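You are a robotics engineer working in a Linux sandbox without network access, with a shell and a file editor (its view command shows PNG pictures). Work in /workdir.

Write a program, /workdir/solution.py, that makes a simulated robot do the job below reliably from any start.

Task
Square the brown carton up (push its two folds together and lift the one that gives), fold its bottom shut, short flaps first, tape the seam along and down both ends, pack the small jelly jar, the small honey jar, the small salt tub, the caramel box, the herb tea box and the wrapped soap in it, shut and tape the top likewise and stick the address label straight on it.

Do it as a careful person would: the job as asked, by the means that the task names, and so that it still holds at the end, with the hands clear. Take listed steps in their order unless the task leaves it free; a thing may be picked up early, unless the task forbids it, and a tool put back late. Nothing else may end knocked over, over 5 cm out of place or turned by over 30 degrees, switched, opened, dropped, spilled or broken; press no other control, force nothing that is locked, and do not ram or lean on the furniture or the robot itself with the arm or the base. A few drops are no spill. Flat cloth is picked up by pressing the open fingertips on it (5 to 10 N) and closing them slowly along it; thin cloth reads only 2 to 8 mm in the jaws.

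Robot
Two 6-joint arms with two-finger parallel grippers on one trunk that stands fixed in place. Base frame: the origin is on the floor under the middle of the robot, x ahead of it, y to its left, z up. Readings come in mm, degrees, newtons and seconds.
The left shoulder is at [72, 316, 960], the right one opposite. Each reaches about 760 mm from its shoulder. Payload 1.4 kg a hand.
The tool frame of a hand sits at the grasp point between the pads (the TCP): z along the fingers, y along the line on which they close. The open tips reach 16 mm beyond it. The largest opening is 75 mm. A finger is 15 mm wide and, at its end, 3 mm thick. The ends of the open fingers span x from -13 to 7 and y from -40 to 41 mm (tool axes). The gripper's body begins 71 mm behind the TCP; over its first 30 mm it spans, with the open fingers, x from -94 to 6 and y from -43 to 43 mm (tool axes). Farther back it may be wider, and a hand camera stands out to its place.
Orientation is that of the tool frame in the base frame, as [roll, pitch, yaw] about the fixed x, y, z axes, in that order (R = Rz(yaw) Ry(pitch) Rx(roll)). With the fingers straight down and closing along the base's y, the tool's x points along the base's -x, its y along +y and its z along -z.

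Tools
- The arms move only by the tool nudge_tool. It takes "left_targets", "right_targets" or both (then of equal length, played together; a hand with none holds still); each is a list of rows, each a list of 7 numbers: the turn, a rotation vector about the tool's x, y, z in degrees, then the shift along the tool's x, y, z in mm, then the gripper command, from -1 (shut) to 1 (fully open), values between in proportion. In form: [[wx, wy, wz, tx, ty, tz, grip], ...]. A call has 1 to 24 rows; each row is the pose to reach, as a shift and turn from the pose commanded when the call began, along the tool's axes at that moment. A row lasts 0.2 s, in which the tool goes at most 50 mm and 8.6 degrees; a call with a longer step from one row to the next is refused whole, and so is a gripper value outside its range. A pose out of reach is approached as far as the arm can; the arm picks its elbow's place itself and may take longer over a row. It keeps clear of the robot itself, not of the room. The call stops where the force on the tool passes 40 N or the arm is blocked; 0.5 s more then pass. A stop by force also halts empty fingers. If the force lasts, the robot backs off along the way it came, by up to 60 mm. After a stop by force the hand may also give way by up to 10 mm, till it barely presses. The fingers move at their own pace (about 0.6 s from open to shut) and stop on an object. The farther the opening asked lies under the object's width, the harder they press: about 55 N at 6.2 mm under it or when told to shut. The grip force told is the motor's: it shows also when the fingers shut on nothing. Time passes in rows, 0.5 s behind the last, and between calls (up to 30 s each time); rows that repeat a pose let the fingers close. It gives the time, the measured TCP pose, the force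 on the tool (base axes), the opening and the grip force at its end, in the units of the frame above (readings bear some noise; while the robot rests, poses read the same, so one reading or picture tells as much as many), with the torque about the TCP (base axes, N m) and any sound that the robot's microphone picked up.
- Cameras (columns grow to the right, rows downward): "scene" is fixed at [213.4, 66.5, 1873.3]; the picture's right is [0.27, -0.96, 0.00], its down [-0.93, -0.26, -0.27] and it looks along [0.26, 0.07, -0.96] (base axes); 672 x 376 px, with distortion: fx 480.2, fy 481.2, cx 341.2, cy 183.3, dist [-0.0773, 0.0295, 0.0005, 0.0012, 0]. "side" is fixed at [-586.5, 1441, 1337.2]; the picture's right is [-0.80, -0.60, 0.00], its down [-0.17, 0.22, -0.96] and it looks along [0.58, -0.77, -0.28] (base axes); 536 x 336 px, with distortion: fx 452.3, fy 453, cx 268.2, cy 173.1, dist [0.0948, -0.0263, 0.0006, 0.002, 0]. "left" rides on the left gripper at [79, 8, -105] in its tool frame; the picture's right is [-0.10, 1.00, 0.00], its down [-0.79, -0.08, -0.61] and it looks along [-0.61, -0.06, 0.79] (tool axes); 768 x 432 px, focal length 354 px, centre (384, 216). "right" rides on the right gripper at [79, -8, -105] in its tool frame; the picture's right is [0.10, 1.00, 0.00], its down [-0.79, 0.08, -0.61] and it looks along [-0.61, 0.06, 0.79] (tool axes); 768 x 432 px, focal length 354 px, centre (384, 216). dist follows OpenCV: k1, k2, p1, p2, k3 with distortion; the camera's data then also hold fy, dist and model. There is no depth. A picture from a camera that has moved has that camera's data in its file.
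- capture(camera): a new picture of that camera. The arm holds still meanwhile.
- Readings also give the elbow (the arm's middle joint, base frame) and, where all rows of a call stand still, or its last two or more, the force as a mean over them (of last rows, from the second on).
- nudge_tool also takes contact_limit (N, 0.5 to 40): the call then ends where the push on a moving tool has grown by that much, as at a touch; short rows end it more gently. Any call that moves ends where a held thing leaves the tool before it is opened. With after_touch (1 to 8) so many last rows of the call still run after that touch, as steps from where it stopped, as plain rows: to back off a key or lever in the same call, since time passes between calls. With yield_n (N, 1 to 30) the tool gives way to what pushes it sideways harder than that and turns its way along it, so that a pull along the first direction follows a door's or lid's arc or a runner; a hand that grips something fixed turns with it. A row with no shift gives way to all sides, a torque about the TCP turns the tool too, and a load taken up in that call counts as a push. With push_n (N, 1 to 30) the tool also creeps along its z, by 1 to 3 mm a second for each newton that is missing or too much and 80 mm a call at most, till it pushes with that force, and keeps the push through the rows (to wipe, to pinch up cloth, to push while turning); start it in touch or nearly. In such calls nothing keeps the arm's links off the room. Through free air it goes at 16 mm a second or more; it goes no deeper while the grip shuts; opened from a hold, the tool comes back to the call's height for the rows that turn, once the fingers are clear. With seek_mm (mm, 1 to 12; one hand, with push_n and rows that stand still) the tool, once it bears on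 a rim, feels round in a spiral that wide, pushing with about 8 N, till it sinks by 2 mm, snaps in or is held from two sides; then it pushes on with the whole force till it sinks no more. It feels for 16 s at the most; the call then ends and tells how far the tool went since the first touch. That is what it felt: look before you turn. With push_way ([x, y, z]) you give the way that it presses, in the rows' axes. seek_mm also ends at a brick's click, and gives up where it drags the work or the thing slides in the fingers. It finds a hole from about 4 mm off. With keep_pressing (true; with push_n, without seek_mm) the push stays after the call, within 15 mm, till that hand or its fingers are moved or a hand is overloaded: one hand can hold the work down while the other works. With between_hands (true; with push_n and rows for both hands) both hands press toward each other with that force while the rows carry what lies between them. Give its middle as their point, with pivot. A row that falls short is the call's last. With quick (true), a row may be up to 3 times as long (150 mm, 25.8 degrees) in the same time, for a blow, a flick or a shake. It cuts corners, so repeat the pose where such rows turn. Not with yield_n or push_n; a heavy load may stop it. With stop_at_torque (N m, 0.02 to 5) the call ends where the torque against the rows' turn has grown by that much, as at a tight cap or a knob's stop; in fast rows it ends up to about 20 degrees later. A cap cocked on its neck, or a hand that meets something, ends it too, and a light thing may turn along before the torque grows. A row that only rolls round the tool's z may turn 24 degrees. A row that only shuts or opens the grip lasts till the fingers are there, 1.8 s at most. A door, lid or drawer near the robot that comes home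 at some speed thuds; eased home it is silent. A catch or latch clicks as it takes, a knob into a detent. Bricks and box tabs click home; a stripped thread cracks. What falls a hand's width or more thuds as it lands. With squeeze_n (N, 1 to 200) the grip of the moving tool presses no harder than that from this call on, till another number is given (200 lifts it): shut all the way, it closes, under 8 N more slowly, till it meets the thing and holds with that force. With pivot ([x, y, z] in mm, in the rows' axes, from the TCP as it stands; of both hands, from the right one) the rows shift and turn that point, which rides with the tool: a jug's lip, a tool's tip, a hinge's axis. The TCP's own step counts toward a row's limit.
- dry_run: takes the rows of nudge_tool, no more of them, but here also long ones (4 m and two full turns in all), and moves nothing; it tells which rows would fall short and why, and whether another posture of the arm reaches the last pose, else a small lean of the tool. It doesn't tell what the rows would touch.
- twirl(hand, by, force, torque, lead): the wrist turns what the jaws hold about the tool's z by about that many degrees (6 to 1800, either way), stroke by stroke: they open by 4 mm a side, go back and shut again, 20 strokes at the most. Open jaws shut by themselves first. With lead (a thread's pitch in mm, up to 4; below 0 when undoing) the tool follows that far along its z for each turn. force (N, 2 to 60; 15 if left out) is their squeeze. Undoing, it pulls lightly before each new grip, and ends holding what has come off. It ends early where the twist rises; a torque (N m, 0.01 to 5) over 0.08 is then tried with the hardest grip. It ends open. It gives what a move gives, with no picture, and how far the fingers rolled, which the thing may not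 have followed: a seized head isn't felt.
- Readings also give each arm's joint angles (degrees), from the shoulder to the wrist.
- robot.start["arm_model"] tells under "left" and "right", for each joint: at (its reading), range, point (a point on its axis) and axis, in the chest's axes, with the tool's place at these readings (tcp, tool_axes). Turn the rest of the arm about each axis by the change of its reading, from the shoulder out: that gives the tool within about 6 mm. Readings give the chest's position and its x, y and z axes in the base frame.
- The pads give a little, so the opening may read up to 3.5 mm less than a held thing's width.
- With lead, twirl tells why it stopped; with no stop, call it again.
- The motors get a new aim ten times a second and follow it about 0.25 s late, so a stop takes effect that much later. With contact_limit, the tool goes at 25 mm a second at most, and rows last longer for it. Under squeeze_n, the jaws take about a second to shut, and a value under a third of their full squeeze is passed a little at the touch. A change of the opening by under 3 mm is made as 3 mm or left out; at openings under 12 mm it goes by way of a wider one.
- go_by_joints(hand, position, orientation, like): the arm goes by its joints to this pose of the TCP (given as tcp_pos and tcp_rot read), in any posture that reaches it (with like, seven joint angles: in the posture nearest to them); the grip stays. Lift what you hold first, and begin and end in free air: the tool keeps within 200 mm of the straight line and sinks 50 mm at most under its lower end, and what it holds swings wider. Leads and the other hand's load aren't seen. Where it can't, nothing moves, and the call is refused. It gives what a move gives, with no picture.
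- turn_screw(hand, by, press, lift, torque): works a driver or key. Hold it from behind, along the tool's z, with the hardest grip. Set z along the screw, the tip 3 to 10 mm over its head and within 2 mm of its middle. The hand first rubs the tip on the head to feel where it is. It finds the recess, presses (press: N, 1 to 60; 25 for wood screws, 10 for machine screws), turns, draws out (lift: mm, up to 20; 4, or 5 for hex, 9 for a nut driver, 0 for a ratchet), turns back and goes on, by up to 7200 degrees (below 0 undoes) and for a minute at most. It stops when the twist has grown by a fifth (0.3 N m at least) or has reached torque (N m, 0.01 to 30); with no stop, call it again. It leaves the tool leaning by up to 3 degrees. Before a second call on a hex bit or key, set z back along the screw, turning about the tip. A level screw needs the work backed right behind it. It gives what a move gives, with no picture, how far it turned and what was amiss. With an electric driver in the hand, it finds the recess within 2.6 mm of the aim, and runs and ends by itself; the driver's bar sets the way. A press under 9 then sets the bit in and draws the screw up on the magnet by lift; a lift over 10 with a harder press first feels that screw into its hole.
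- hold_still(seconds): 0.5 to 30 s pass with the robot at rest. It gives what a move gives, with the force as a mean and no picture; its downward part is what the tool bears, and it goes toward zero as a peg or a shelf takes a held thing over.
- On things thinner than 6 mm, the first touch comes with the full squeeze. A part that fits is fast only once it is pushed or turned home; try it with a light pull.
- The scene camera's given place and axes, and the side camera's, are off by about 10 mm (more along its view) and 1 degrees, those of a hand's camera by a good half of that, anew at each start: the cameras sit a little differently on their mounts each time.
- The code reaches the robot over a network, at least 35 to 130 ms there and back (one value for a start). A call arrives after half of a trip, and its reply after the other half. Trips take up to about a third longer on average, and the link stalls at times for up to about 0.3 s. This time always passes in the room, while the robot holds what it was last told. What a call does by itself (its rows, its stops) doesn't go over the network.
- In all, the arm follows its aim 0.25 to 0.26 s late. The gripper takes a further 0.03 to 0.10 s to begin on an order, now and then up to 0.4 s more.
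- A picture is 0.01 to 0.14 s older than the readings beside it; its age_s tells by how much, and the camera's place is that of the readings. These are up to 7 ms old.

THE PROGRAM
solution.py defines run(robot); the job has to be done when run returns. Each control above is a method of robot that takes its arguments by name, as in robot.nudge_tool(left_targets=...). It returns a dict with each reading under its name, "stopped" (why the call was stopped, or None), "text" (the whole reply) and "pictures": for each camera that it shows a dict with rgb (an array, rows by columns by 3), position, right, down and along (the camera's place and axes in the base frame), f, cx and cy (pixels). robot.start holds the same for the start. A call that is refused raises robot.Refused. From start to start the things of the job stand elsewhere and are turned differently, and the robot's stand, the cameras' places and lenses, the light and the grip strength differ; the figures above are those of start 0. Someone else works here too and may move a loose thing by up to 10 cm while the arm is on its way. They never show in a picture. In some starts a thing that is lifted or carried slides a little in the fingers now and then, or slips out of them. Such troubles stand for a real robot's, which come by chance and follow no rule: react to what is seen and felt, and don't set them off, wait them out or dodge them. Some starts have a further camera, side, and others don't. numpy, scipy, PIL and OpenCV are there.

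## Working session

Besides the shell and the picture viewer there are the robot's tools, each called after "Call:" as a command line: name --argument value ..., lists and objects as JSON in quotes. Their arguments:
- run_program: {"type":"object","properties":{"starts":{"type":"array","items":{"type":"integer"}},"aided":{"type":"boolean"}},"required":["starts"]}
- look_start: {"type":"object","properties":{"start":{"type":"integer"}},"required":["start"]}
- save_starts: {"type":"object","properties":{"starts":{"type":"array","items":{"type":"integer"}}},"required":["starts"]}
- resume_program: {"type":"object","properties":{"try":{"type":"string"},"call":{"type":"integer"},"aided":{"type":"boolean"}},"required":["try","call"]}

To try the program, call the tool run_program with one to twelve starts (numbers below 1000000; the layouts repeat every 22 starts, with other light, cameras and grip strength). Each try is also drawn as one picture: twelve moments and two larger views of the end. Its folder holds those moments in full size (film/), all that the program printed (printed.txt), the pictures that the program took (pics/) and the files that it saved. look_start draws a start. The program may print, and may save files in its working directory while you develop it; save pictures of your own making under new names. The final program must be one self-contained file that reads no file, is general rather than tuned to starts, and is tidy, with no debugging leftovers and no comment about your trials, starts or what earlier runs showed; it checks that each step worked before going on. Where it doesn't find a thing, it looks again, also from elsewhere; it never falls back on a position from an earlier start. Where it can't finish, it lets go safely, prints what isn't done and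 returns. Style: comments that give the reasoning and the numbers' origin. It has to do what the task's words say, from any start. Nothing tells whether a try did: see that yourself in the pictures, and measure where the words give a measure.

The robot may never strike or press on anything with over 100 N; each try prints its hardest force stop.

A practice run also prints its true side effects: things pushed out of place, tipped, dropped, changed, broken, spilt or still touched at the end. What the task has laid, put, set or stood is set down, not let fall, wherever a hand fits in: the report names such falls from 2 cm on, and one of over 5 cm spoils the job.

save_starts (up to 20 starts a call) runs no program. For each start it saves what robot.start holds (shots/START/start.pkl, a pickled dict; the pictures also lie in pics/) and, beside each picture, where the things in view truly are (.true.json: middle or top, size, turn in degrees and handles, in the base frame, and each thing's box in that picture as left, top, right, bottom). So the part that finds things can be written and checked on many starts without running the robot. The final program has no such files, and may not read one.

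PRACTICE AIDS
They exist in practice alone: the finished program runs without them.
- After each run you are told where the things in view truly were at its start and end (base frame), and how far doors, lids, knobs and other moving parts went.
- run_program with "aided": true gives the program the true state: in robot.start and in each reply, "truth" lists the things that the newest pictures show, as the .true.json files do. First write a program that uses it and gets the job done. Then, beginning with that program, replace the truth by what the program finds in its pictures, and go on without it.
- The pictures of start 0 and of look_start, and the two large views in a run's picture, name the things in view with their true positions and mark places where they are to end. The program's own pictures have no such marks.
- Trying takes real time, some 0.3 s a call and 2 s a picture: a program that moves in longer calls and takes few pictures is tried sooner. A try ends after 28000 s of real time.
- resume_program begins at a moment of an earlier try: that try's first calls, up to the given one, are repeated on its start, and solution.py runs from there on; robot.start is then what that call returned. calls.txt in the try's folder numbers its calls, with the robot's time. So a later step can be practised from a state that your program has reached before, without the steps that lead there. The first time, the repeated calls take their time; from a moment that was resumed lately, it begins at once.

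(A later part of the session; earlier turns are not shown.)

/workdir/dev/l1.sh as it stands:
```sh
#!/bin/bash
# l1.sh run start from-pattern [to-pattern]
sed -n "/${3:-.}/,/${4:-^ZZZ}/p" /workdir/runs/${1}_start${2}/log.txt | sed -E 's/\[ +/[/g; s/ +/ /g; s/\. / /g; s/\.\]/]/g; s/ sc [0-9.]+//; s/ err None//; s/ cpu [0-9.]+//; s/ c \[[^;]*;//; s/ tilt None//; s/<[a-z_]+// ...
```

```bash
cd /workdir; cat src/i_tape.py
```

```text
# =====================================================================================
# Taping. The gun's axes: u from the handle to the roller, v toward the blade, w up as it lies.
# =====================================================================================
# The hand takes the handle from above with its camera toward the roller, leaning 20 degrees to clear the roll.
GUN_GRIP, GUN_GRIP_AT = frame(V(sind(20), 0, -cosd(20)), -Y), V(45, 0, -6)
ROLLER = V(235, -33, 0)
ROLLER_IN_HAND = (ROLLER - GUN_GRIP_AT) @ GUN_GRIP


def gun_axes(a, angle):
    """The gun upright, to be drawn along -a, with its handle `angle` over the level."""
    u, v = a * cosd(angle) - Z * sind(angle), a * sind(angle) + Z * cosd(angle)
    return np.c_[u, v, np.cross(u, v)]


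def gun_hand(carton, along, over, angle):
    """The hand's pose with the roller's middle so far along the seam and so high over the top."""
    a = toward(carton.x[2])
    R = gun_axes(a, angle) @ GUN_GRIP
    return carton.top + a * along + Z * over - R @ ROLLER_IN_HAND, R


def gun_grip(x, grip=(GUN_GRIP_AT, GUN_GRIP)):
    """The hand's pose on the gun as it lies at x."""
    return local(x, grip[0] + Z * Gun.AXIS), rot(Z, x[2]) @ grip[1]


def seize_gun(bot, grip):
    R, gun = bot.right, bot.gun
    for margin in (45, 60, 75, 0):
        p, A = gun_grip(gun.x, grip)
        bot.go(R, p + Z * 90, R.reaching(A, p + Z * 90), 1)
        if follow(bot, gun, None, R) > 20:
            continue
        p, A = gun_grip(gun.x, grip)
        if R.reach(p, A)[1] < -3:
            return False
        bot.play({R: R.plan([(p + Z * 35, A), (p + Z * 12,), (p,)], step=20)})
        if R.pose()[0][2] < p[2] + 8:
            bot.play({R: R.plan([(None, None, -1)], rows=6)}, squeeze_n=200)
            if 18 < R.gap < 28:
                balls = V(*[(u, 0, 0, 15) for u in (-50, -25, 0, 25, 50)], *[(*V(133, 25, 0) + c, 28) for c in ring(30, 0, 6)],
                          (235, -33, -16, 14), (235, -33, 16, 14), (195, -15, 0, 26), (90, -20, -24, 18), (140, -28, -24, 14))
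                R.held = np.c_[(balls[:, :3] - grip[0]) @ grip[1], balls[:, 3]]
                R.load = 4.3, (V(105, 10, 0) - grip[0]) @ grip[1]
                bot.move(R, p + Z * 45, step=15)
                if R.gap > 18:
                    bot.things.remove(gun)
                    bot.gun_home = gun.x.copy() if bot.gun_home is None else bot.gun_home
                    return True
                R.load = R.held = None
        bot.play({R: R.plan([(None, None, 1), (p + Z * 45,)])})
        clear_for(bot, R, [(p, A)], margin)  # the hand may have stood on goods that are nearer than they seemed
    raise Failed('the tape gun could not be picked up')


def lay_gun(bot, x, grip):
    R, (p, A) = bot.right, gun_grip(x, grip)
    if norm(R.aim[0] - p) > 150:
        bot.go(R, p + Z * 100, R.reaching(A, p + Z * 100))
    bot.play({R: R.plan([(p + Z * 40, A), (p + Z * 15,), (p + Z * 2,)], step=20)})
    R.load = R.held = None
    bot.move(R, p, rows=2)
    bot.move(R, grip=1)
    bot.play({R: R.plan([(p + Z * 40,), (p + Z * 90, R.reaching(A, p + Z * 90))], step=25)})
    bot.gun.x = x
    bot.things.append(bot.gun)


def rate_gun(bot, xs, grip):
    """The merit of these places of the gun for a grip: the hand's room and reach."""
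    ps, As = (V(*part) for part in zip(*[gun_grip(x, grip) for x in xs]))
    return bot.rate(bot.right, ps[:, None] + V(0 * Z, 45 * Z), As[:, None], 75, bot.obstacles(bot.gun), room=10)


def shift_gun(bot, goal):
    """Moves the gun with the camera toward the handle's end. That grip is of no use for taping, but reaches farther."""
    grips = [(V(u, 0, -6), frame(V(sind(lean), 0, -cosd(lean)), Y)) for u in (42, 20, 0) for lean in (20, 30, 40)]
    for _ in range(3):
        grip = max(grips, key=lambda g: rate_gun(bot, (bot.gun.x, goal), g).min() + 0.1 * g[0][0])
        clear_for(bot, bot.right, [gun_grip(x, grip) for x in (bot.gun.x, goal)])
        if seize_gun(bot, grip):
            return lay_gun(bot, goal, grip)
    raise Failed('the tape gun is out of reach')


def gun_rim(x):
    return local(x, np.r_[grid((-55, 0, 55), (-12, 12), [30]), ring(55, 30) + V(133, 22, 0), grid([245], (-45, 0), [30])])


def make_gun_handy(bot):
    """Moves the gun if it crowds the carton's places, or if the wrist's roll doesn't allow the taping grip on it."""
    gun, zone = bot.gun, [block(local(x, 0 * X), (125, 95, 99), rot(Z, x[2])) for x in bot.places.values()]
    if distance(gun_rim(gun.x), zone).min() > 10 and min(bot.right.reach(p + Z * rise, A)[1] for p, A in [gun_grip(gun.x)]
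                                                         for rise in (0, 45)) > 2:
        return
    xs = gun.x + grid(np.arange(-140, 61, 10), np.arange(-165, 61, 15), np.arange(-15, 46, 5))
    rims = V(*map(gun_rim, xs))
    room = np.minimum(distance(rims, bot.obstacles(gun)).min(1), distance(rims, zone).min(1) - 15)
    merit = np.minimum(rate_gun(bot, xs, (GUN_GRIP_AT, GUN_GRIP)), 17) * 3 + 2 * np.minimum(room, 15) \
        - 0.05 * norm((xs - gun.x) * V(1, 1, 3))
    shift_gun(bot, xs[merit.argmax()])


def return_gun(bot):
    """Sees that the gun lies where it was first taken from, well within 5 cm and 30 degrees. The parcel makes way."""
    gun, carton, home, ends = bot.gun, bot.carton, Gun(bot.gun_home), V((0, 0, 0), (120, 0, 0))
    for _ in range(3 * (home.x is not None)):
        watch(bot, bot.right)
        follow(bot, gun, None, bot.right)
        if norm(local(gun.x, ends) - local(home.x, ends)).max() < 25:
            return
        if min(distance(corners(part), home.blocks()).min() for part in carton.blocks()) < 12 \
                or distance(gun_rim(home.x), carton.blocks()).min() < 12:
            if not (carton.state == 'upright' and carton.taped):
                break
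            xs = carton.x[:3] + grid(np.arange(-105, 31, 15), np.arange(0, 181, 15), [0])
            room = rate_room(xs, rim(114, 79, 30), home.blocks() + bot.obstacles(carton, gun)[1:], 35)
            room -= 0.1 * norm(xs - carton.x[:3]) + np.maximum(0, bot.edge + 140 - xs[:, 0])
            shift_parcel(bot, xs[room.argmax()], 20)
        shift_gun(bot, home.x)


def take_gun(bot):
    for _ in range(3):
        make_gun_handy(bot)
        clear_for(bot, bot.right, [gun_grip(bot.gun.x)])
        if seize_gun(bot, (GUN_GRIP_AT, GUN_GRIP)):
            return lift(bot, bot.right, height=60)
    raise Failed('the tape gun is out of reach')


def put_gun(bot):
    lay_gun(bot, bot.gun.x, (GUN_GRIP_AT, GUN_GRIP))


def beside_gun(bot, spots, Rs, gap, force, strokes):
    """Of all these places for the left fingertips and tool axes, the pair that leaves the gun most room.

    strokes: the gun's poses with their pushes. The controller minds the arms as commanded, that is, bent by their pushes.
    """
    L, R = bot.arms
    a = toward(bot.carton.x[2])
    qs = [R.reach(*gun_hand(bot.carton, *pose))[0] for pose, _ in strokes]
    bent = [arm_balls(1, q + R.deflection(q, (a * push[0] + Z * push[1], ROLLER_IN_HAND)), 24) for q, (_, push) in zip(qs, strokes)]
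    spots, Rs = np.repeat(spots, len(Rs), 0), np.tile(Rs, (len(spots), 1, 1))
    merit = bot.rate(L, (spots - Rs @ TIP)[:, None] + V(0 * Z, 40 * Z), Rs[:, None], gap, bot.obstacles(bot.carton),
                     other=[np.concatenate(part) for part in zip(*map(R.balls, qs))])
    merit += -20 * Rs[:, 2, 2] - 6 * np.arange(len(spots)) / len(spots)

    def apart(i):
        q = L.reach(spots[i] - Rs[i] @ TIP, Rs[i])[0]
        middles, radii = arm_balls(-1, q + L.deflection(q, (-force * Z, TIP)), gap)
        return min((norm(middles[:, None] - m) - radii[:, None] - r).min() for m, r in bent)

    best = max(merit.argsort()[-60:], key=lambda i: merit[i] + min(apart(i), 45))
    LOG('beside', merit[best], apart(best), spots[best], Rs[best][:, 2])
    return spots[best], Rs[best]


def hold_shut(bot):
    """The left fingertips press one long flap each down, near the near end, and come together as the flaps sink."""
    L, carton = bot.left, bot.carton
    az = carton.x[2]
    Rs = V(*[frame(toward(az + skew) * sind(lean) - Z * cosd(lean), toward(az + skew + 90))
             for skew in (0, -15, 15, -30) for lean in (20, 30, 40, 50)])
    spot, A = beside_gun(bot, carton.top - toward(az) * V([60], [75]), Rs, 50, 20,
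                         (((END - 16, 12, 80), (0, -11)), ((45, 12, 85), (0, -11))))
    bot.go(L, spot + Z * 70, A, 1, point=TIP)
    bot.play({L: L.plan([(spot + Z * height, None, opening(gap), -Z * force) for height, gap, force in
                         ((40, 75, 2), (28, 72, 7), (18, 65, 10), (10, 55, 13), (3, 48, 16), (0, 44, 20))], TIP, rows=2)})
    carton.expect(left=90, right=90, far=90, near=90)
    if L.at(TIP)[2] > spot[2] + 10:
        raise Failed('the long flaps do not lie flat')


def roller(bot):
    """Where the roller's middle is: along the seam, to its left, and over the top."""
    return (bot.right.at(ROLLER_IN_HAND) - bot.carton.top) @ rot(Z, bot.carton.x[2])


def swing(bot, *poses):
    """Takes the roller through free air by way of these poses: along the seam, over the top, the handle's angle."""
    L, R = bot.arms
    if R.gap < 15:
        R.load = R.held = None
        raise Failed('the tape gun slipped out')
    plans = {R: R.plan([(p + A @ ROLLER_IN_HAND, A, None, 0 * X) for pose in poses for p, A in [gun_hand(bot.carton, *pose)]],
                       ROLLER_IN_HAND, step=15)}
    bot.play({**plans, L: L.plan([(None, None, None, Z * L.pushing[2])], TIP, rows=2)})
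    if R.adrift:
        bot.anchor(R)


def guide(bot, pose, push):
    """Takes the roller to a pose with a push (along the seam, up). Tells how far it is off."""
    L, R, a = bot.left, bot.right, toward(bot.carton.x[2])
    p, A = gun_hand(bot.carton, *pose)

    def answer(force):  # the left hand takes most of the level push, which would tip the carton
        return L.plan([(None, None, None, Z * L.pushing[2] - 0.7 * force * LEVEL)], TIP, rows=2)

    bot.creep(R, [(p + A @ ROLLER_IN_HAND, A, None, a * push[0] + Z * push[1])], ROLLER_IN_HAND,
              answer if L.pushing[2] < -5 else None, most=np.hypot(norm(push), 4.5), rows=2, rolling=True, slack=4)
    if R.adrift:  # a stop also ends the left hand's hold
        swing(bot, pose - 25 * push / (norm(push) + 1e-6))
        raise Failed('the tape gun was blocked')
    return norm(roller(bot) - V(pose[0], 0, pose[1]))


def roll(bot, path, push, cut=0):
    """Lands the roller on a face, presses it along a path of poses and lifts it off. Tells how much deeper the face lay.

    On so soft an arm one newton throws the roller 15 mm, so it touches before it pushes, and rounds no edge while it does.
    With `cut`, the handle is tilted on by so much at the end, which sets the blade on the tape.
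    """
    path, inward, full, bot.heard = V(*path), np.r_[unit(V(*push)), 0], norm(V(*push)), ''
    poses = [pose for old, new in zip(path, path[1:]) for pose in
             np.linspace(old, new, 2 + int(norm((new - old) * V(1, 1, 2)) / 21))[1:]]
    poses += [path[-1] + Z * cut * share for share in (0.5, 1) if cut]

    def depth():
        return (roller(bot)[::2] - path[0, :2]) @ inward[:2]

    for strength, skip in ((1, 0), (1.15, 7), (1.3, 14)):  # a roller that lands on an edge doesn't roll
        first = path[0] + (path[1] - path[0]) * skip / norm((path[1] - path[0])[:2])
        guide(bot, first - inward * 14, 0 * X)
        for deeper, force in ((6, 0.3), (6, 0.3), (5, 0.5), (0, 0.2 * full), (0, 0.55 * full)):
            guide(bot, first + inward * (depth() + deeper), inward * force)
        for pose in [first] + poses:
            for _ in range(3):  # where it lags, the push along its way grows; where it sinks, it has left the face
                face = np.clip(depth(), -25, 20)
                error = guide(bot, pose + inward * face, inward * full * strength)
                if error < 11 or depth() > 22:
                    break
            if error > 22 or depth() > 22:
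                break
        rolled = (error <= 22 and depth() <= 22 or pose is poses[-1]) and 'rip' in bot.heard
        if rolled and not cut:  # the face is felt best under a light touch, which bends nothing
            guide(bot, pose + inward * face, inward * 0.5)
            face = np.clip(depth(), -14, 14)
        swing(bot, pose + inward * face, pose + inward * (min(face, 0) - 10))
        if rolled:
            return face
        swing(bot, pose - inward * 25, path[0] - inward * 25)
    raise Failed('the tape did not take')


def brace(bot):
    """The left hand presses on the top, clear of the gun, so that the carton stands the push on its near wall."""
    L, carton = bot.left, bot.carton
    _, a, n, _ = carton.placed(carton.x)
    Rs = V(*[leaning(tilt, carton.x[2] + az, carton.x[2] + camera) for tilt in (20, 30, 40) for az in (-80, -60, -40, -20, 0)
             for camera in range(90, 271, 30)])
    spot, A = beside_gun(bot, carton.top + grid((0, 10), (20, 0, 40), [0]) @ V(n, a, Z), Rs, 0, 18,
                         (((-END, -16, 38), (0, 0)), ((-END, -16, 38), (10, 0)), ((-END, DOWN, 60), (0, 0))))
    bot.go(L, spot + Z * 35, A, -1, point=TIP)
    bot.play({L: L.plan([(spot, None, None, -2 * Z), (None, None, None, -18 * Z)], TIP, rows=3)})


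END = LONG / 2 + CARD + 12  # the roller's middle when it bears on an end wall
DOWN = -58  # the tape is to go 50 mm down each end


def tape(bot):
    """Draws one strip up the far wall, along the seam and down the near wall, and cuts it there.

    Tape comes off the roll, with a rip, only where the roller presses: with 11 N on the springy flaps, 8 N on a wall.
    It is drawn round an edge if the roller skips no more than about 45 mm there.
    """
    L, R, carton = bot.left, bot.right, bot.carton
    hold_shut(bot)
    bot.go(R, *gun_hand(carton, END + 20, 25, 65))
    swing(bot, (END + 18, -30, 80), (END + 18, DOWN, 96))
    carton.x[:2] -= toward(carton.x[2])[:2] * roll(bot, ((END, DOWN, 96), (END, -10, 90)), (-8, 0))
    gt(bot)
    swing(bot, (END + 8, 20, 86), (END - 12, 28, 84))
    sunk = Y * roll(bot, ((92, 12, 82), (56, 12, 82)), (0, -11))
    lift(bot, L, height=50)
    rest(bot, L)
    sunk += Y * roll(bot, V((58, 12, 78), (0, 12, 65), (-50, 12, 52), (-99, 12, 45)) - sunk, (0, -11))
    gt(bot)
    swing(bot, *V((-END + 4, 23, 42), (-END - 14, 14, 40), (-END - 14, -13, 38)) - sunk)
    brace(bot)
    roll(bot, V((-END, -13, 38), (-END, DOWN, 38)) - sunk, (9, 0), cut=22)
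    gt(bot)
    swing(bot, (-END - 32, DOWN + 10, 52))


def warmth(warm, green, bright):
    return np.clip(warm, 0, 1)


def peek(bot):
    """A picture of the far wall, which faces away from all cameras but one that the right hand holds out."""
    R, carton = bot.right, bot.carton
    _, a, n, _ = carton.placed(carton.x)
    Rs = V(*[tool(ahead, aside, spin) for ahead in (10, 25, 40) for aside in (0, 20, 40) for spin in (60, 80, 100)])
    ps = carton.top + grid((130, 170, 210), (-190, -150, -110), (40, 90)) @ V(a, n, Z)
    ps, Rs = np.repeat(ps, len(Rs), 0), np.tile(Rs, (len(ps), 1, 1))
    sight = unit(carton.top + a * LONG / 2 - Z * 30 - ps - Rs @ V(79, -8, -105))
    # The fingers hide the lower half of the picture, so the wall is to lie near this ray, which is in its upper half.
    aim = np.degrees(np.arccos((sight * (Rs @ unit(V(-0.42, 0, 0.91)))).sum(1)))
    best = (bot.rate(R, ps[:, None], Rs[:, None], 75, bot.obstacles(), 25, False) - 60 * sight @ a - np.maximum(aim - 10, 0)).argmax()
    bot.go(R, ps[best], Rs[best], 1)
    return bot.look(R)


def bare(bot):
    """The number of places on the seam and on the end walls that show no tape.

    Tape is at least 0.1 warmer than the card beside it, in any light. Half of that will do, in any one view.
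    """
    carton, views = bot.carton, [peek(bot)]
    watch(bot, *bot.arms)
    follow(bot, carton, None, *bot.arms)
    views += [bot.look(camera) for camera in (None, *bot.arms)]
    turn, count = rot(Z, carton.x[2]), 0
    places = [(X * along, Z) for along in range(-90, 91, 20)]
    places += [(X * end * (LONG / 2 + CARD) - Z * 32, X * end) for end in (1, -1)]
    log = []
    for place, normal in places:
        points, contrasts = carton.top + (place + grid([0], np.arange(-60, 61, 4), [0])) @ turn.T, []
        for view in views:
            values, seen = view.sample(view.map(warmth), points)
            if (seen[:19].all() or seen[12:].all()) and unit(view.eye - points[15]) @ turn @ normal > 0.15:
                contrasts.append((np.median(values[12:19]) - np.percentile(values[seen], 20)) / FULL)
        count += max(contrasts, default=1) < 0.05
        log.append(int(100 * max(contrasts, default=-1)))
    LOG('   tape', *log)
    return count


def seal(bot, place):
    """Tapes the folded flaps, with another strip if the first has left gaps."""
    L, R = bot.arms
    for _ in range(3):
        if not bot.carton.taped:
            check_fold(bot)
        shove(bot, place)
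        take_gun(bot)
        follow(bot, bot.carton, None, L)
        try:
            tape(bot)
        except Failed as trouble:
            LOG('   ! taping:', trouble)
        lift(bot, L, height=50)
        rest(bot, L)
        put_gun(bot)
        x, state = bot.carton.x, bot.carton.state
        recognise(bot, Carton(np.r_[x[:3], [90] * 5], state, taped=True), Carton(np.r_[x[:4], 88, 88, 51, 51], state))
        if not bare(bot):
            bot.carton.x[3:], bot.carton.taped = 90, True
            return
    raise Failed('the tape does not cover the seam and its ends')
```

```bash
cd /workdir; bash dev/l1.sh 112 58 "CKPT home" | grep -E "saw|FAIL" | cut -c1-150;  bash dev/l1.sh 112 54 "CKPT home" | grep -E "saw|FAIL|!" | cut -c1-150; for p in "54 779" "58 84" "60 120" "59 669" "69 607"; do set -- $p; echo "--- $1"; bash dev/l1.sh 112 $1 | grep -B4 -A3 "! $2 " | cut -c1-160; done
```

```text
 saw tape gun [546 -397 57] moved 3 sup 0.82/99 err [-1.6 1 1.9] 
 saw carton [496 -51 -33 90 90 90 90 90] moved 4 sup 0.70/257 cin [498, -52, 728] yaw 147.0; bt=90 ft=90 lt=90 rt=90 bw=91 lw=89 rw=89
 saw carton [472 -23 -33 90 90 90 90 90] moved 10 sup 0.74/385 cin [471, -25, 728] yaw 147.0; fb=90 bt=90 ft=90 lt=90 rt=90 bw=91 rw=89
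 saw carton [470 -24 -32 90 90 90 90 90] moved 2 sup 0.78/368 cin [471, -25, 728] yaw 147.0; bt=90 ft=90 lt=90 rt=90 bw=91 lw=89 rw=89
 saw carton [471 -23 -33 90 90 90 90 90] moved 19 sup 0.76/392 cin [471, -24, 728] yaw 147.0; fb=90 bt=90 ft=90 lt=90 rt=90 bw=91 rw=89
 saw carton [470 -24 -32 91 90 90 90 90] moved 1 sup 0.79/360 cin [471, -24, 728] yaw 147.0; bt=90 ft=90 lt=90 rt=90 bw=91 lw=89 rw=89
 saw carton [471 -22 -33 91 90 90 90 90] moved 19 sup 0.75/389 cin [470, -24, 728] yaw 147.0; fb=90 bt=90 ft=90 lt=90 rt=90 bw=91 rw=89
 saw carton [470 -24 -32 91 90 90 90 90] moved 1 sup 0.79/364 cin [470, -24, 728] yaw 147.0; bt=90 ft=90 lt=90 rt=90 bw=91 lw=89 rw=89
 saw carton [470 -22 -33 91 90 90 90 90] moved 18 sup 0.76/393 cin [470, -23, 728] yaw 147.0; fb=90 bt=90 ft=90 lt=90 rt=90 bw=91 rw=89
FAILED home the parcel could not be slid into place
 saw tape gun [599 -350 62] moved 3 sup 0.91/137 err [-4.4 0.8 0.3] 
 saw carton [501 -49 -33 90 90 90 90 90] moved 2 sup 0.84/356 cin [501, -47, 728] yaw 146.0; bt=90 ft=90 lt=90 rt=90 bw=92 lw=88 rw=88
 saw carton [467 -22 -34 91 90 90 90 90] moved 3 sup 0.76/354 cin [467, -22, 728] yaw 145.0; fb=90 bt=90 ft=90 lt=90 rt=90 bw=92 rw=88
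 saw tape gun [599 -352 62] moved 2 sup 0.76/106 err [-3.9 -1.1 -0 ] 
 saw tape gun [546 -266 46] moved 6 sup 0.85/96 err [-56.5 84.8 -16.2] 
--- 54
 feeder 0.0 8
 LABEL 0 [539.0, -25.0, 889.0] [22 40 62] 1 43 [852.0, 926.0] heard: ripheard: ripheard: ripheard: snap, ripheard: snap
#777 lay_label | l [482 4 839] e[0 -1 5] f[1.2 -0.9 -0.6] g0
#778 go | r [549 -41 864] e[-1 0 2] f[-0.6 0.3 -0.7] g0
 ! 779 stopped in row 4 (right hand): the force on the tool passed its limit at 40 N (the readings are from after the stop); the commanded pose is now the measu
#779 lay_label | r [545 -42 831] e[0 0 0] f[0 0 0] g0
#780 lay_label | l [483 4 839] e[1 0 0] f[-2.4 2.3 1.4] g14
#781 lay_label | l [442 32 837] e[-3 2 -4] f[-2.8 2.6 1.9] g14
--- 58
#81 take | r [370 -260 808] e[0 0 -2] f[-0.2 0.8 2.2] g42
 dq [-1.2 -0.8 0.5 1 0.2 5.3]
#82 go | r [616 -421 803] e[-4 -3 3] f[0.1 -0.4 -0.3] g42
 anchored [-1.2 0.1 -0.9 1.4 0.3 5.5] 143
 ! 84 stopped in row 4 (right hand): the force on the tool passed its limit at 40 N (the readings are from after the stop); the commanded pose is now the measur
#84 put | r [617 -421 739] e[0 0 0] f[-0 -0 0] g42 CLEAR3
#85 put | r [617 -420 739] e[0 1 0] f[-0 -0.1 -0.4] g54
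#86 put | r [617 -417 788] e[-3 1 -11] f[-0.4 1.1 2.5] g54
--- 60
#116 push | l [506 166 724] e[-3 -8 -1] f[-0.3 -1.1 0.2] g0 | r [473 -68 865] e[-3 5 -3] f[0.1 2 -1.7] g75
#117 push | l [507 168 723] e[-3 -6 -2] f[-0.1 -0.5 0.3] g0 | r [479 -33 869] e[-3 2 -3] f[0.2 1.9 -1.5] g75
#118 open_tube | l [507 169 723] e[-3 -4 -2] f[0.2 0.6 -0.4] g0 | r [484 -3 860] e[-3 -6 -7] f[0.2 2.3 -7.4] g75
#119 open_tube | l [519 259 846] e[-2 -1 -4] f[0.1 1.5 2.8] g0
 ! 120 stopped in row 8 (right hand): the force on the tool passed its limit at 40 N (the readings are from after the stop); the commanded pose is now the measu
#120 open_tube | r [489 53 819] e[0 0 0] f[0 0 0] g75
#122 open_tube | r [472 -95 922] e[-2 -1 -6] f[-0.8 -1.3 4.4] g75
#123 go | l [307 234 988] e[1 1 1] f[0.7 -0 -1.7] g75
--- 59
#665 sweep_right<> | r [488 -140 880] e[-4 -3 -4] f[0.6 1.9 1.5] g0 | l [466 49 836] e[0 2 -3] f[-7.5 5.2 -1.5] g3
#666 sweep_right<> | r [491 -132 879] e[-2 -2 -5] f[1.6 4.1 1.5] g0 | l [467 50 836] e[1 3 -3] f[-10.1 3.5 0.6] g3
#667 sweep_right<> | r [499 -120 881] e[-1 -1 -1] f[2.9 5.3 0.2] g0 | l [468 56 838] e[1 8 -2] f[-12.7 3.7 3.3] g3
#668 sweep_right<> | r [512 -101 888] e[0 0 12] f[4.9 6.1 -4 ] g0 | l [471 66 838] e[3 17 -2] f[-14.7 2.5 4.9] g3
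 ! 669 stopped in row 1 (left hand): the arm was blocked; the commanded pose is now the measured one 
#669 sweep_right<> | r [506 -108 890] e[0 0 0] f[0 0 0] g0 | l [470 72 837] e[0 0 0] f[0 0 0] g3
#670 sweep_right<> | r [547 -44 856] e[14 19 1] f[1.9 2.8 -7 ] g0 | l [471 69 839] e[4 20 -1] f[-11.3 -0.1 3.8] g3
#671 sweep_right<> | r [539 -48 837] e[3 14 -5] f[-0.4 -1.1 -5.9] g0 | l [470 69 837] e[2 19 -3] f[-1.3 -1.3 -0 ] g3
--- 69
#603 sweep_right<> | r [487 -140 880] e[-4 -3 -4] f[2.5 4 0.6] g0 | l [478 41 834] e[0 6 -5] f[-8.8 2.7 -0.2] g3
#604 sweep_right<> | r [494 -128 880] e[-4 -3 -2] f[4.1 5.3 -0.5] g0 | l [479 44 835] e[1 7 -4] f[-13.8 6 4.6] g3
#605 sweep_right<> | r [506 -112 889] e[-1 -1 13] f[5.5 5.7 -4.4] g0 | l [483 53 836] e[4 16 -4] f[-17.7 6.1 7.7] g3
#606 sweep_right<> | r [509 -110 891] e[-13 -18 24] f[8.6 7.4 -12.2] g0 | l [484 55 836] e[4 17 -4] f[-16.1 1.8 5.5] g3
 ! 607 stopped in row 1 (left hand): the arm was blocked; the commanded pose is now the measured one 
#607 sweep_right<> | r [498 -118 890] e[0 0 0] f[0 0 0] g0 | l [483 58 834] e[0 0 0] f[0 0 0] g3
#608 sweep_right<> | r [533 -64 831] e[1 9 -11] f[3.9 2.6 -6.6] g0 | l [484 56 835] e[5 18 -5] f[-12.4 3.8 5.2] g3
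#609 sweep_right<> | r [536 -62 830] e[1 11 0] f[3.3 -0.7 -8.5] g0 CLEAR1 | l [483 55 835] e[4 18 -5] f[-5.9 0.4 2.1] g3 CLEAR1
```

```bash
cd /workdir; for f in runs/112*/log.txt; do echo -n "$f: "; sed -n '/CKPT pack/,/CKPT slide/p' $f | grep -A1 "short" | grep stow | sed -E 's/.*e\[ *([-0-9]+) +([-0-9]+) +([-0-9]+)\].*/(\1 \2 \3)/' | tr '\n' ' '; echo; done; bash dev/l1.sh 112 45 "CKPT pack" "CKPT slide" | tail -12 | cut -c1-200; grep -n DEPTH src/*.py | cut -c1-170; cat src/l_label.py
```

```text
runs/112_start45/log.txt: (1 0 1) (1 -1 5) (-1 0 1) (1 1 1) (1 1 3) (-3 2 15) 
runs/112_start52/log.txt: (-1 0 3) (0 0 6) (-1 0 1) (0 0 3) (1 1 3) (-1 1 13) 
runs/112_start53/log.txt: (3 -2 4) (-1 -1 4) (-1 2 2) (0 -1 2) (2 2 4) (1 1 11) 
runs/112_start54/log.txt: (2 0 3) (0 0 6) (0 1 3) (0 -1 2) (0 0 4) (-3 1 14) 
runs/112_start55/log.txt: (-2 -1 2) (3 -1 8) (0 1 3) (2 0 5) (1 1 4) (-2 0 15) 
runs/112_start56/log.txt: (2 -3 5) (0 -1 5) (-2 0 1) (0 1 2) (2 1 2) (1 2 4) 
runs/112_start58/log.txt: (1 -2 4) (0 0 4) (-3 1 0) (-1 -1 3) (1 0 3) (1 2 8) 
runs/112_start59/log.txt: (2 -5 6) (-2 0 5) (-2 -1 -1) (-1 0 4) (2 0 5) (0 1 11) 
runs/112_start60/log.txt: (1 -2 2) (0 0 4) (0 -1 2) (1 -1 2) (0 -1 4) (-1 2 14) 
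runs/112_start66/log.txt: (2 -2 4) (1 -1 4) (0 0 4) (1 0 4) (0 -2 3) (-1 0 4) 
runs/112_start68/log.txt: (1 -4 2) (0 -1 3) (2 0 4) (0 1 2) (1 -2 2) (-1 1 8) 
runs/112_start69/log.txt: (1 -2 6) (1 1 6) (-1 -1 5) (0 -1 2) (1 -1 2) (0 1 5) 
#525 stow<> | r [453 3 829] e[-1 0 1] f[-0.4 -0.2 0.1] g42
#526 stow<> | r [445 -3 808] e[-1 1 2] f[-0.4 -0.3 0.4] g42
#527 stow<> | r [444 -11 778] e[-2 0 -5] f[0.5 -0.2 2.8] g42
#528 stow<> | r [438 -19 762] e[-1 -1 0] f[-0.4 -0 -2.3] g42
#529 stow<> | r [438 -19 752] e[-2 0 11] f[0.5 0.9 -5.9] g42
 short 11 gap 41.7
#530 stow<> | r [437 -18 749] e[-3 2 15] f[0.8 1 -7.1] g42
#531 stow<> | r [439 -15 746] e[0 4 11] f[0.3 0.2 -5.7] g51
#532 stow<> | r [458 3 936] e[1 0 -2] f[0.3 -0.1 1.2] g51
 ITEMS cin [455.0, 4.0, 728.0] herb [60 -42 31] t0 jelly[74 38 30] t0 salt [-3 44 26] t0 caram[-70 -35 29] t0 honey[-68 41 30] t0 soap[-9 -28 13] t0
#534 go | r [307 -232 987] e[1 1 0] f[-0.1 0.1 0.6] g75
CKPT slide call 534 t 728
src/f_carry.py:5:DEPTH = 15.0  # how far under a thing's top that point goes
src/f_carry.py:16:    tcps = (p + Z * (item.size[2] - DEPTH) - Rs @ PINCH)[:, None] + V(0 * Z, 65 * Z)
src/f_carry.py:33:        p, width = item.p + Z * (item.size[2] - DEPTH), width_in(item, R)
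src/f_carry.py:39:                arm.load = item.weight, PINCH + R.T @ Z * (DEPTH - item.size[2] / 2)
src/f_carry.py:40:                arm.held, item.grasp = V((*(PINCH + R.T @ Z * (27 + DEPTH - item.size[2])), 27)), (R, item.x[2])
src/f_carry.py:53:    width, grip = width_in(item, item.grasp[0]), p + Z * (item.size[2] - DEPTH)
src/k_pack.py:37:        pinch = foot + edge + np.einsum('kij,kj->ki', T, Z * (item.size[2] - DEPTH) - edge)
# =====================================================================================
# The label. It is taken by the end that overhangs its feeder, and laid along one long flap as the instructions show.
# =====================================================================================
FREE = 99.0  # its length beyond the fingertips
SAG = 13.0  # how much steeper than the fingers it hangs
SPOT = V(0, 33, 0)  # its middle on the carton's top


def label_axes(az, lean, side):
    return frame(toward(az) * cosd(lean) - Z * sind(lean), side * Z)


def take_label(bot):
    """Takes the label over the carton. Tells on which side of the hand its face is."""
    L, label, carton = bot.left, bot.label, bot.carton

    def way(lean, side):
        p, d = local(label.x, (57 - FREE, 0, label.height)), toward(label.x[2])
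        return V(p - d * 28 + Z * 8, p - d * 18, p, p + d * 15 + Z * 60, p + d * 15 + Z * 110), label_axes(label.x[2], lean, side)

    def merit(lean, side):
        ps, R = way(lean, side)
        return bot.rate(L, (ps - R @ TIP)[None], R, 36, bot.obstacles(label))[0] - 0.3 * lean

    for _ in range(3):
        lean, side = max(((lean, side) for lean in range(15, 46, 5) for side in (1, -1)), key=lambda choice: merit(*choice))
        hover(bot, label, lambda: {L: (way(lean, side)[0][0], way(lean, side)[1], opening(36), TIP)})
        ps, R = way(lean, side)
        bot.play({L: L.plan([(p, R) for p in ps[1:3]], TIP, step=10)})
        bot.play({L: L.plan([(None, None, -1)])}, squeeze_n=200)
        bot.play({L: L.plan([(p,) for p in ps[3:]], TIP, step=12)})
        L.held = V(*[(*(TIP + V(x, 0, z)), 22) for x in (-20, 20) for z in (20, 50, 80)])
        hover(bot, carton, lambda: {L: (over_label(carton, 30 + SAG) + Z * 25, label_axes(carton.x[2], 30, side), None, TIP)},
              [bot.right])
        total, count = sightings([bot.look()], white, local(label.x, label.probes()[0][0]))
        LOG('   feeder', total.sum(), count.sum())
        if total.sum() <= 0.3 * count.sum():
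            return side
        L.held = None
    raise Failed('the label did not come off its feeder')


def on_top(carton, along, left=0, up=0):
    """A point given from the middle of the label's place."""
    return carton.top + rot(Z, carton.x[2]) @ (SPOT + V(along, left, up))


def over_label(carton, slope):
    """The fingertips' place when the label's far end is on its spot and the label rises from there at this slope."""
    return on_top(carton, 57 - FREE * cosd(slope), up=3 + FREE * sind(slope))


def lay_label(bot, side):
    """The far end touches first. From then on the fingers come down round it, so that the label neither drags nor buckles.

    The right fingertips hold it while the left ones slip off.
    """
    L, R, carton = bot.left, bot.right, bot.carton
    lt(bot, 'scene', 'right')
    bot.play({L: L.plan([(over_label(carton, slope), label_axes(carton.x[2], 30, side)) for slope in (30 + SAG, 35, 26, 17, 9, 2)],
                        TIP, rows=3)})
    L.held = None
    A = R.reaching(leaning(30, carton.x[2] + 120, carton.x[2] - 60), on_top(carton, 40), on_top(carton, 40, up=35), point=TIP)
    bot.go(R, on_top(carton, 40, up=35), A, -1, point=TIP)
    bot.play({R: R.plan([(on_top(carton, 40), None, None, -2 * Z), (None, None, None, -8 * Z)], TIP, rows=3)})
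    bot.move(L, over_label(carton, 2) + Z * 6, grip=opening(14), point=TIP, rows=3)
    bot.move(L, over_label(carton, 2) + Z * 8 - toward(carton.x[2]) * 45, point=TIP, step=8)
    lift(bot, L, R, height=30)
    lt(bot, 'scene', 'left')


def rub_label(bot, side):
    """Rubs the label on in lines as wide as a finger. That would drag the carton, so the right hand weighs it down."""
    L, R, carton = bot.left, bot.right, bot.carton
    A, drag, spot = label_axes(carton.x[2], 45, side), -2 * toward(carton.x[2]), on_top(carton, 75, -75)
    bot.move(R, spot + Z * 25, R.reaching(R.aim[1], spot, point=TIP), point=TIP)
    bot.play({R: R.plan([(spot, None, None, -2 * Z), (None, None, None, -18 * Z)], TIP, rows=3)})
    spot = R.at(TIP)
    for left in (0, 15, -15, 30, -30):
        bot.move(L, on_top(carton, 52, left, 18), A, -1, point=TIP)
        bot.play({L: L.plan([(on_top(carton, 52, left, 1), A, None, -Z), (None, None, None, -5 * Z)]
                            + [(on_top(carton, along, left, 1), None, None, drag - 5 * Z) for along in (25, 0, -25, -52)]
                            + [(on_top(carton, -58, left, 18), None, None, 0 * X)], TIP, rows=2)})
        if norm(R.at(TIP) - spot) > 10:
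            break
    lift(bot, L, R, height=40)
    watch(bot, L, R)
    lt(bot, 'scene', 'left', 'right')


def stick_label(bot):
    shift_parcel(bot, bot.places['top'], 60)
    side = take_label(bot)
    lay_label(bot, side)
    rub_label(bot, side)
    follow(bot, bot.carton, None, *bot.arms)
    stuck = Label(bot.carton.top[2] - TABLE)
    seen = stuck.confirm([bot.look(camera) for camera in (None, *bot.arms)], [], on_top(bot.carton, 0) * LEVEL + Z * bot.carton.x[2])
    LOG('   label', seen, stuck.support, stuck.x - bot.carton.x[:3])
    if not seen or abs(stuck.x[2] - bot.carton.x[2]) > 8:
        raise Failed('the label does not lie straight on the carton')
```

```bash
cd /workdir; grep -A1 "left the tool" runs/1[01][0-9]*/log.txt | grep -v "^--" | grep -v "left the tool" | sed -E 's/ +/ /g' | cut -c1-110; grep -l "thud" runs/1[01][0-9]*/log.txt; echo; bash dev/l1.sh 112 53 "CKPT survey" "CKPT fold " | grep -E "saw|recog|!|places|CKPT" | cut -c1-140 | head -70
```

```text
runs/102_start0/log.txt-#360 t497 go<tape | r [ 623 -205 1204] e[0 0 0] f[-0. 0. 0.] g0
runs/102_start11/log.txt-#588 t798 twist_left<fold_short | l [474 53 828] e[0 0 0] f[0. 0. 0.] g4
runs/102_start4/log.txt-#44 t74 take<set_aside | r [ 316 -233 836] e[0 0 0] f[ 0. -0. 0.] g10
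runs/107_start23/log.txt-#536 t749 twist_left<fold_short | l [477 49 831] e[0 0 0] f[0. 0. 0.] g7
runs/107_start23/log.txt-#537 t751 lift<twist_left | r [541 -81 833] e[0 0 0] f[0. 0. 0.] g0
runs/107_start26/log.txt-#418 t547 seize_gun<take_gun | r [ 536 -452 792] e[0 0 0] f[ 0. 0. -0.] g0
runs/107_start35/log.txt-#550 t751 twist_left<fold_short | l [470 49 826] e[0 0 0] f[0. 0. 0.] g8
runs/107_start36/log.txt-#228 t340 twist_left<fold_short | l [453 56 903] e[0 0 0] f[0. 0. 0.] g6
runs/107_start42/log.txt-#536 t746 twist_left<fold_short | l [470 53 829] e[0 0 0] f[0. 0. 0.] g7
runs/108_start26/log.txt-#178 t245 twist_left<fold_short | l [427 62 902] e[0 0 0] f[0. 0. 0.] g13
runs/108_start26/log.txt-#530 t718 twist_left<fold_short | l [456 50 828] e[0 0 0] f[0. 0. 0.] g8
runs/108_start36/log.txt-#228 t340 twist_left<fold_short | l [454 51 905] e[0 0 0] f[0. 0. 0.] g7
runs/108_start49/log.txt-#55 t93 go<put | r [ 427 -560 826] e[0 0 0] f[ 0. -0. -0.] g32
runs/108_start49/log.txt-#226 t293 twist_left<fold_short | l [428 8 899] e[0 0 0] f[0. 0. 0.] g11
runs/108_start49/log.txt-#395 t487 seize_gun<take_gun | r [ 571 -418 792] e[0 0 0] f[ 0. 0. -0.] g0
runs/108_start50/log.txt-#494 t679 take<stow | r [ 391 -440 808] e[0 0 0] f[ 0. -0. 0.] g28
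runs/112_start45/log.txt-#186 t272 twist<twist_left | l [452 54 910] e[0 0 0] f[0. 0. 0.] g26
runs/102_start0/log.txt

CKPT survey call 0 t 0
CKPT open call 32 t 35
 saw tape gun [552 -247 59] moved 0 sup 0.64/75 err [-2.4 3.7 1.1] 
places [450 -95 -106] [480 -45 -32] [450 -35 -32] [500 -55 -32] [490 -55 -32] [460 5 -32] [591 -352 59] [551.6 -247.3 59.1]
 saw flat carton [518 115 -55] moved 1 sup 0.95/293 err [-3.3 4 0.1] 
 saw herb tea box [366 -130 24] moved 2 sup 0.82/68 err [-0.2 5.2 0.8] 
 saw caramel box [364 6 109] moved 1 sup 1.00/78 err [-0.2 4 -0 ] 
 saw caramel box [443 -349 94] moved 4 sup 0.93/66 err [-0.3 5.9 0.3] 
 saw caramel box [443 -346 95] moved 1 sup 0.89/68 err [-0.3 5.8 -0.3] 
 saw caramel box [445 -347 95] moved 3 sup 0.85/62 err [-0 5.1 -0.1] 
 saw caramel box [443 -347 96] moved 2 sup 0.88/67 err [0.1 5.4 -0.4] 
 saw caramel box [443 -346 96] moved 1 sup 0.85/64 err [-0.6 5 -0.3] 
 saw caramel box [444 -346 96] moved 1 sup 0.93/71 err [-0.8 5.2 -0.6] 
 saw caramel box [445 -346 97] moved 2 sup 0.89/66 err [-0.8 4.9 -0 ] 
 saw caramel box [445 -347 97] moved 3 sup 0.93/66 err [-0.7 3.8 -0.8] 
 saw caramel box [445 -344 98] moved 2 sup 0.88/68 err [-0.1 5.1 0.3] 
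 saw caramel box [443 -345 98] moved 0 sup 0.87/67 err [-0.8 4.3 -0.8] 
 saw flat carton [521 116 -55] moved 4 sup 0.90/419 err [0.3 5.6 -0.1] 
 saw flat carton [461 -84 -96] moved 42 sup 0.87/323 err [-2.8 5.8 0.3] 
 saw caramel box [444 -345 99] moved 1 sup 0.92/69 err [-0.8 4.4 0.1] 
 saw caramel box [444 -344 99] moved 1 sup 0.90/69 err [-0.1 4.6 -0.6] 
 saw caramel box [444 -345 100] moved 1 sup 0.93/69 err [-0.4 4.5 -0.4] 
 saw caramel box [443 -345 100] moved 0 sup 0.88/68 err [-0.9 5.3 0.3] 
 saw caramel box [444 -344 101] moved 1 sup 0.82/62 err [-0.2 6.5 0.6] 
 saw caramel box [444 -345 101] moved 1 sup 0.84/64 err [-0 5.7 0.1] 
 saw caramel box [444 -346 85] moved 1 sup 0.88/66 err [0 5.3 -0.3] 
 saw caramel box [445 -345 84] moved 1 sup 0.81/61 err [-0.3 5.8 -0.8] 
 saw caramel box [444 -345 84] moved 1 sup 0.88/67 err [-0.2 5.9 -0.2] 
 saw caramel box [444 -346 83] moved 1 sup 0.80/61 err [-0.8 5 -1.1] 
 saw caramel box [443 -345 82] moved 0 sup 0.84/64 err [0.3 5.1 -0.6] 
 saw caramel box [443 -345 82] moved 0 sup 0.97/74 err [0.2 4.9 -0.2] 
 saw flat carton [464 -85 -96] moved 3 sup 0.78/317 err [-0.2 4.6 0 ] 
 saw flat carton [445 -96 -108] moved 9 sup 0.92/347 err [-2.2 7.1 -0.2] 
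 saw flat carton [445 -98 -108] moved 2 sup 0.97/328 err [-1.6 5.1 -0.4] 
 recognise lying [0.91] [471 -18 -106 93 1 1 -5 -0]
CKPT stand call 349 t 511
 saw carton [472 -18 -106 92 0 -1 -0 0] moved 1 sup 0.77/492 cin [426, -14, 798] yaw -106.0; fb=1 lt=1 bw=88 lw=92
CKPT fold call 361 t 529
```

```bash
cd /workdir; sed -n 66,128p src/f_carry.py; sed -n 218,342p src/d_things.py
```

```text
def hand_for(bot, item):
    return bot.left if item.round else bot.right


def easiest(bot, items):
    """Of these items the one that leaves the hand most room, or a neighbour that has to go first."""
    def merit(item):
        return rate_grips(bot, hand_for(bot, item), item, grips(item), item.p).max()

    best = max(items, key=merit)
    if merit(best) > 12:
        return best
    return max([item for item in bot.items if item in bot.things and norm(item.p - best.p) < 110], key=merit)


def free_spot(bot, item, zone):
    """A place outside the zone where the upright hand reaches the item well."""
    spots = grid(np.arange(max(bot.edge + 60, 290), 620, 15), np.arange(bot.fence + 85, 660, 15), [TABLE])
    out = norm((spots - base(hand_for(bot, item).side)) * LEVEL)
    room, at_gun = distance(spots + Z * 30, bot.obstacles(item)), distance(spots, hand_zone(bot.right, [gun_grip(bot.gun.x)]))
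    merit = np.minimum(room, 70) - 5 * np.maximum(42 - room, 0) - 3 * np.maximum(40 - distance(spots, zone), 0) \
        - 0.7 * np.maximum(40 - at_gun, 0) - 0.02 * norm(spots - item.p) - 0.5 * np.maximum(out - 450, 0) - np.maximum(270 - out, 0)
    return spots[merit.argmax()]


def best_turn(bot, arm, item, R, spot):
    """The merit of setting the item down there from this grip, and the tool axes that do it best."""
    turns = np.arange(-90, 91, 15)
    Rs = rv(turns[:, None] * Z) @ R
    merit = rate_grips(bot, arm, item, Rs, spot) - 0.02 * abs(turns)
    return merit.max(), Rs[merit.argmax()]


def put_aside(bot, arm, zone):
    item = next(item for item in bot.items if item.holder is arm)
    spot = free_spot(bot, item, zone)
    put(bot, arm, item, spot, best_turn(bot, arm, item, item.grasp[0], spot)[1])


def set_aside(bot, item, zone):
    arm, spot = hand_for(bot, item), free_spot(bot, item, zone)

    def choose():
        Rs = grips(item)
        merit = rate_grips(bot, arm, item, Rs, item.p)
        return Rs[max(merit.argsort()[-10:], key=lambda i: merit[i] + best_turn(bot, arm, item, Rs[i], spot)[0])]

    take(bot, arm, item, choose)
    put_aside(bot, arm, zone)


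def hand_zone(arm, poses):
    """Where goods would be in the way of the open hand at these poses."""
    return [block(middle * LEVEL + Z * TABLE, (radius, radius, 99)) for pose in poses
            for middle, radius in zip(*arm.balls(arm.reach(*pose)[0], 75)) if middle[2] - radius < TABLE + 70]


def clear_for(bot, arm, poses, margin=28):
    zone = hand_zone(arm, poses)
    for item in bot.items:
        if zone and item in bot.things and distance(item.p, zone) < margin:
            set_aside(bot, item, zone + standing_zone(bot))
    def parts(self, x):
        # The soap's sides are as grey as the table: only its top stands out.
        return [self.solid(x) if self.side else self.solid(x)[1::2]]

    def bulk(self):
        return [self.solid(self.x)]

    def blocks(self):
        return [block(self.p + Z * self.size[2] / 2, self.size / 2, rot(Z, self.x[2]))]

    def probes(self):
        height = self.size[2]
        return [(ring(13, height, 6), self.top, 1), (ring(50, height), self.top, 0), (ring(60, 0), grey, 1)] \
            + [(ring(20, 12), self.side, 1)] * bool(self.side)


class Gun(Thing):
    """x: the middle of the handle and the heading from there toward the roller. It lies on its side."""
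    AXIS = 29.0  # the height of its middle plane
    yaws = np.arange(0, 360, 8)

    def __init__(self, x=None):
        super().__init__('tape gun', vivid, x)

    def parts(self, x):
        handle = np.r_[grid((-55, 69), (-12, 12), (17, 43)), grid((-55, 69), (-8, 8), (13, 47))]
        return [local(x, handle), local(x, np.r_[ring(53.5, 4, 24), ring(53.5, 55, 24)] + V(132, 25, 0))]

    def bulk(self):
        return self.parts(self.x) + [local(self.x, grid((190, 247), (-46, 0), (4, 54)))]

    def blocks(self):
        return [block(local(self.x, middle), half, rot(Z, self.x[2])) for middle, half in
                (((10, 0, 29), (66, 12, 17)), ((133, 20, 29), (54, 59, 29)), ((215, -23, 29), (33, 24, 29)))]

    def probes(self):
        return [(grid((-45, 0, 45), [0], [38]), red, 1), (ring(22, 54, 6) + V(133, 25, 0), red, 1),
                (np.r_[grid((-45, 0, 45), (-30, 30), [38]), ring(47, 54) + V(133, 25, 0)], red, 0)]


class Label(Thing):
    """x: the label's middle on its feeder, and the heading from its free end to its far end."""
    yaws = np.arange(-60, 61, 8)

    def __init__(self, height=75.0):
        super().__init__('label', white)
        self.height = height

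    def parts(self, x):
        return [local(x, grid((-57, 57), (-38, 38), [self.height]))]

    def bulk(self):
        return [corners(b) for b in self.blocks()]

    def blocks(self):
        return [block(local(self.x, (26, 0, 37.5)), (59, 60, 37.5), rot(Z, self.x[2])),
                block(local(self.x, (-40, 0, 74)), (17, 38, 1), rot(Z, self.x[2]))]

    def probes(self):
        return [(grid((-50, -15, 15, 50), (-30, 30), [self.height]), white, 1),
                (np.r_[grid((-5, 30, 65), (-49, 49), [self.height]), grid([70], (-25, 0, 25), [self.height])], dark, 1)]


class Board(Thing):
    """The card of instructions, 410 x 300, which leans back by 30 degrees. x: its foot's middle and facing."""
    yaws = np.arange(-16, 17, 4)
    LEAN = rot(Y, 30)

    def __init__(self):
        super().__init__('instruction board', brown)

    def face(self, points):
        return V(*[(0, -u, w) for u, w in points]) @ self.LEAN.T + Z * 8

    def parts(self, x):
        return [local(x, self.face([(u, w) for u in (-205, 205) for w in (0, 300)]))]

    def blocks(self):
        return [block(local(self.x, self.face([(0, 150)])[0] + X * 40), (40, 205, 150), rot(Z, self.x[2]) @ self.LEAN)]

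    def probes(self):
        drawn = [(u + d, w) for u, w in ((-152, 213), (-52, 222), (48, 226), (148, 228), (-150, 128), (-52, 138),
                                         (48, 120), (-100, 32), (100, 62)) for d in (-15, 15)]
        blank = [(u, w) for u in (-105, 0, 100) for w in (130, 225)] + [(u, w) for u in (-150, -50, 50, 150)
                                                                        for w in (90, 178)] + [(0, 50), (150, 135)]
        return [(self.face(drawn), brown, 1), (self.face(blank), brown, 0)]

    def bulk(self):
        return []

    def confirm(self, views, others, pose):
        self.x = pose
        return self.score > 0.3


def locate(bot, views, thing, near=None, within=130):
    """Searches the table, or the part round `near`, and fits the best match. Tells whether it is convincing."""
    xs, ys = (np.arange(230, 960, 10), np.arange(-650, 800, 10)) if near is None else \
        (np.arange(c - within, c + within + 1, 10) for c in near[:2])
    poses = grid(xs, ys, thing.yaws)
    for box in bot.obstacles(thing):
        poses = poses[block_distance(poses * LEVEL + Z * box[0][2], box) > 12]
    score = thing.search(views, poses) if len(poses) else np.zeros(1)
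    before, trials = thing.x, [(False, 0, 0, thing.x)]
    for _ in range(3):
        thing.score = score.max()
        if thing.score < 0.015 or max(trial[:2] for trial in trials) > (True, thing.enough[0] + 0.12):
            break
        pose = poses[score.argmax()]
        for turn in thing.turns:
            thing.x = before
            trials.append((thing.confirm(views, bot.things, pose + Z * turn), thing.support, thing.found, thing.x))
        score = score * (norm((poses - pose) * V(1, 1, 2 * (len(thing.yaws) > 1))) > 40)
    good, thing.support, thing.found, x = max(trials, key=lambda trial: trial[:2])
    thing.x = x if good else before
    return good


def find_fence(views):
    """The y at which the grey table ends on the right. A fence may stand right there."""
    ys = np.arange(-440, -800, -10.0)
    points = grid(np.arange(430, 800, 20), ys, [TABLE]).reshape(-1, len(ys), 3)
    total, count = (a.sum(0) for a in sightings(views, grey, points))
    share = total / (count + 1)
    return ys[np.cumsum(share - 0.45).argmax()]
```

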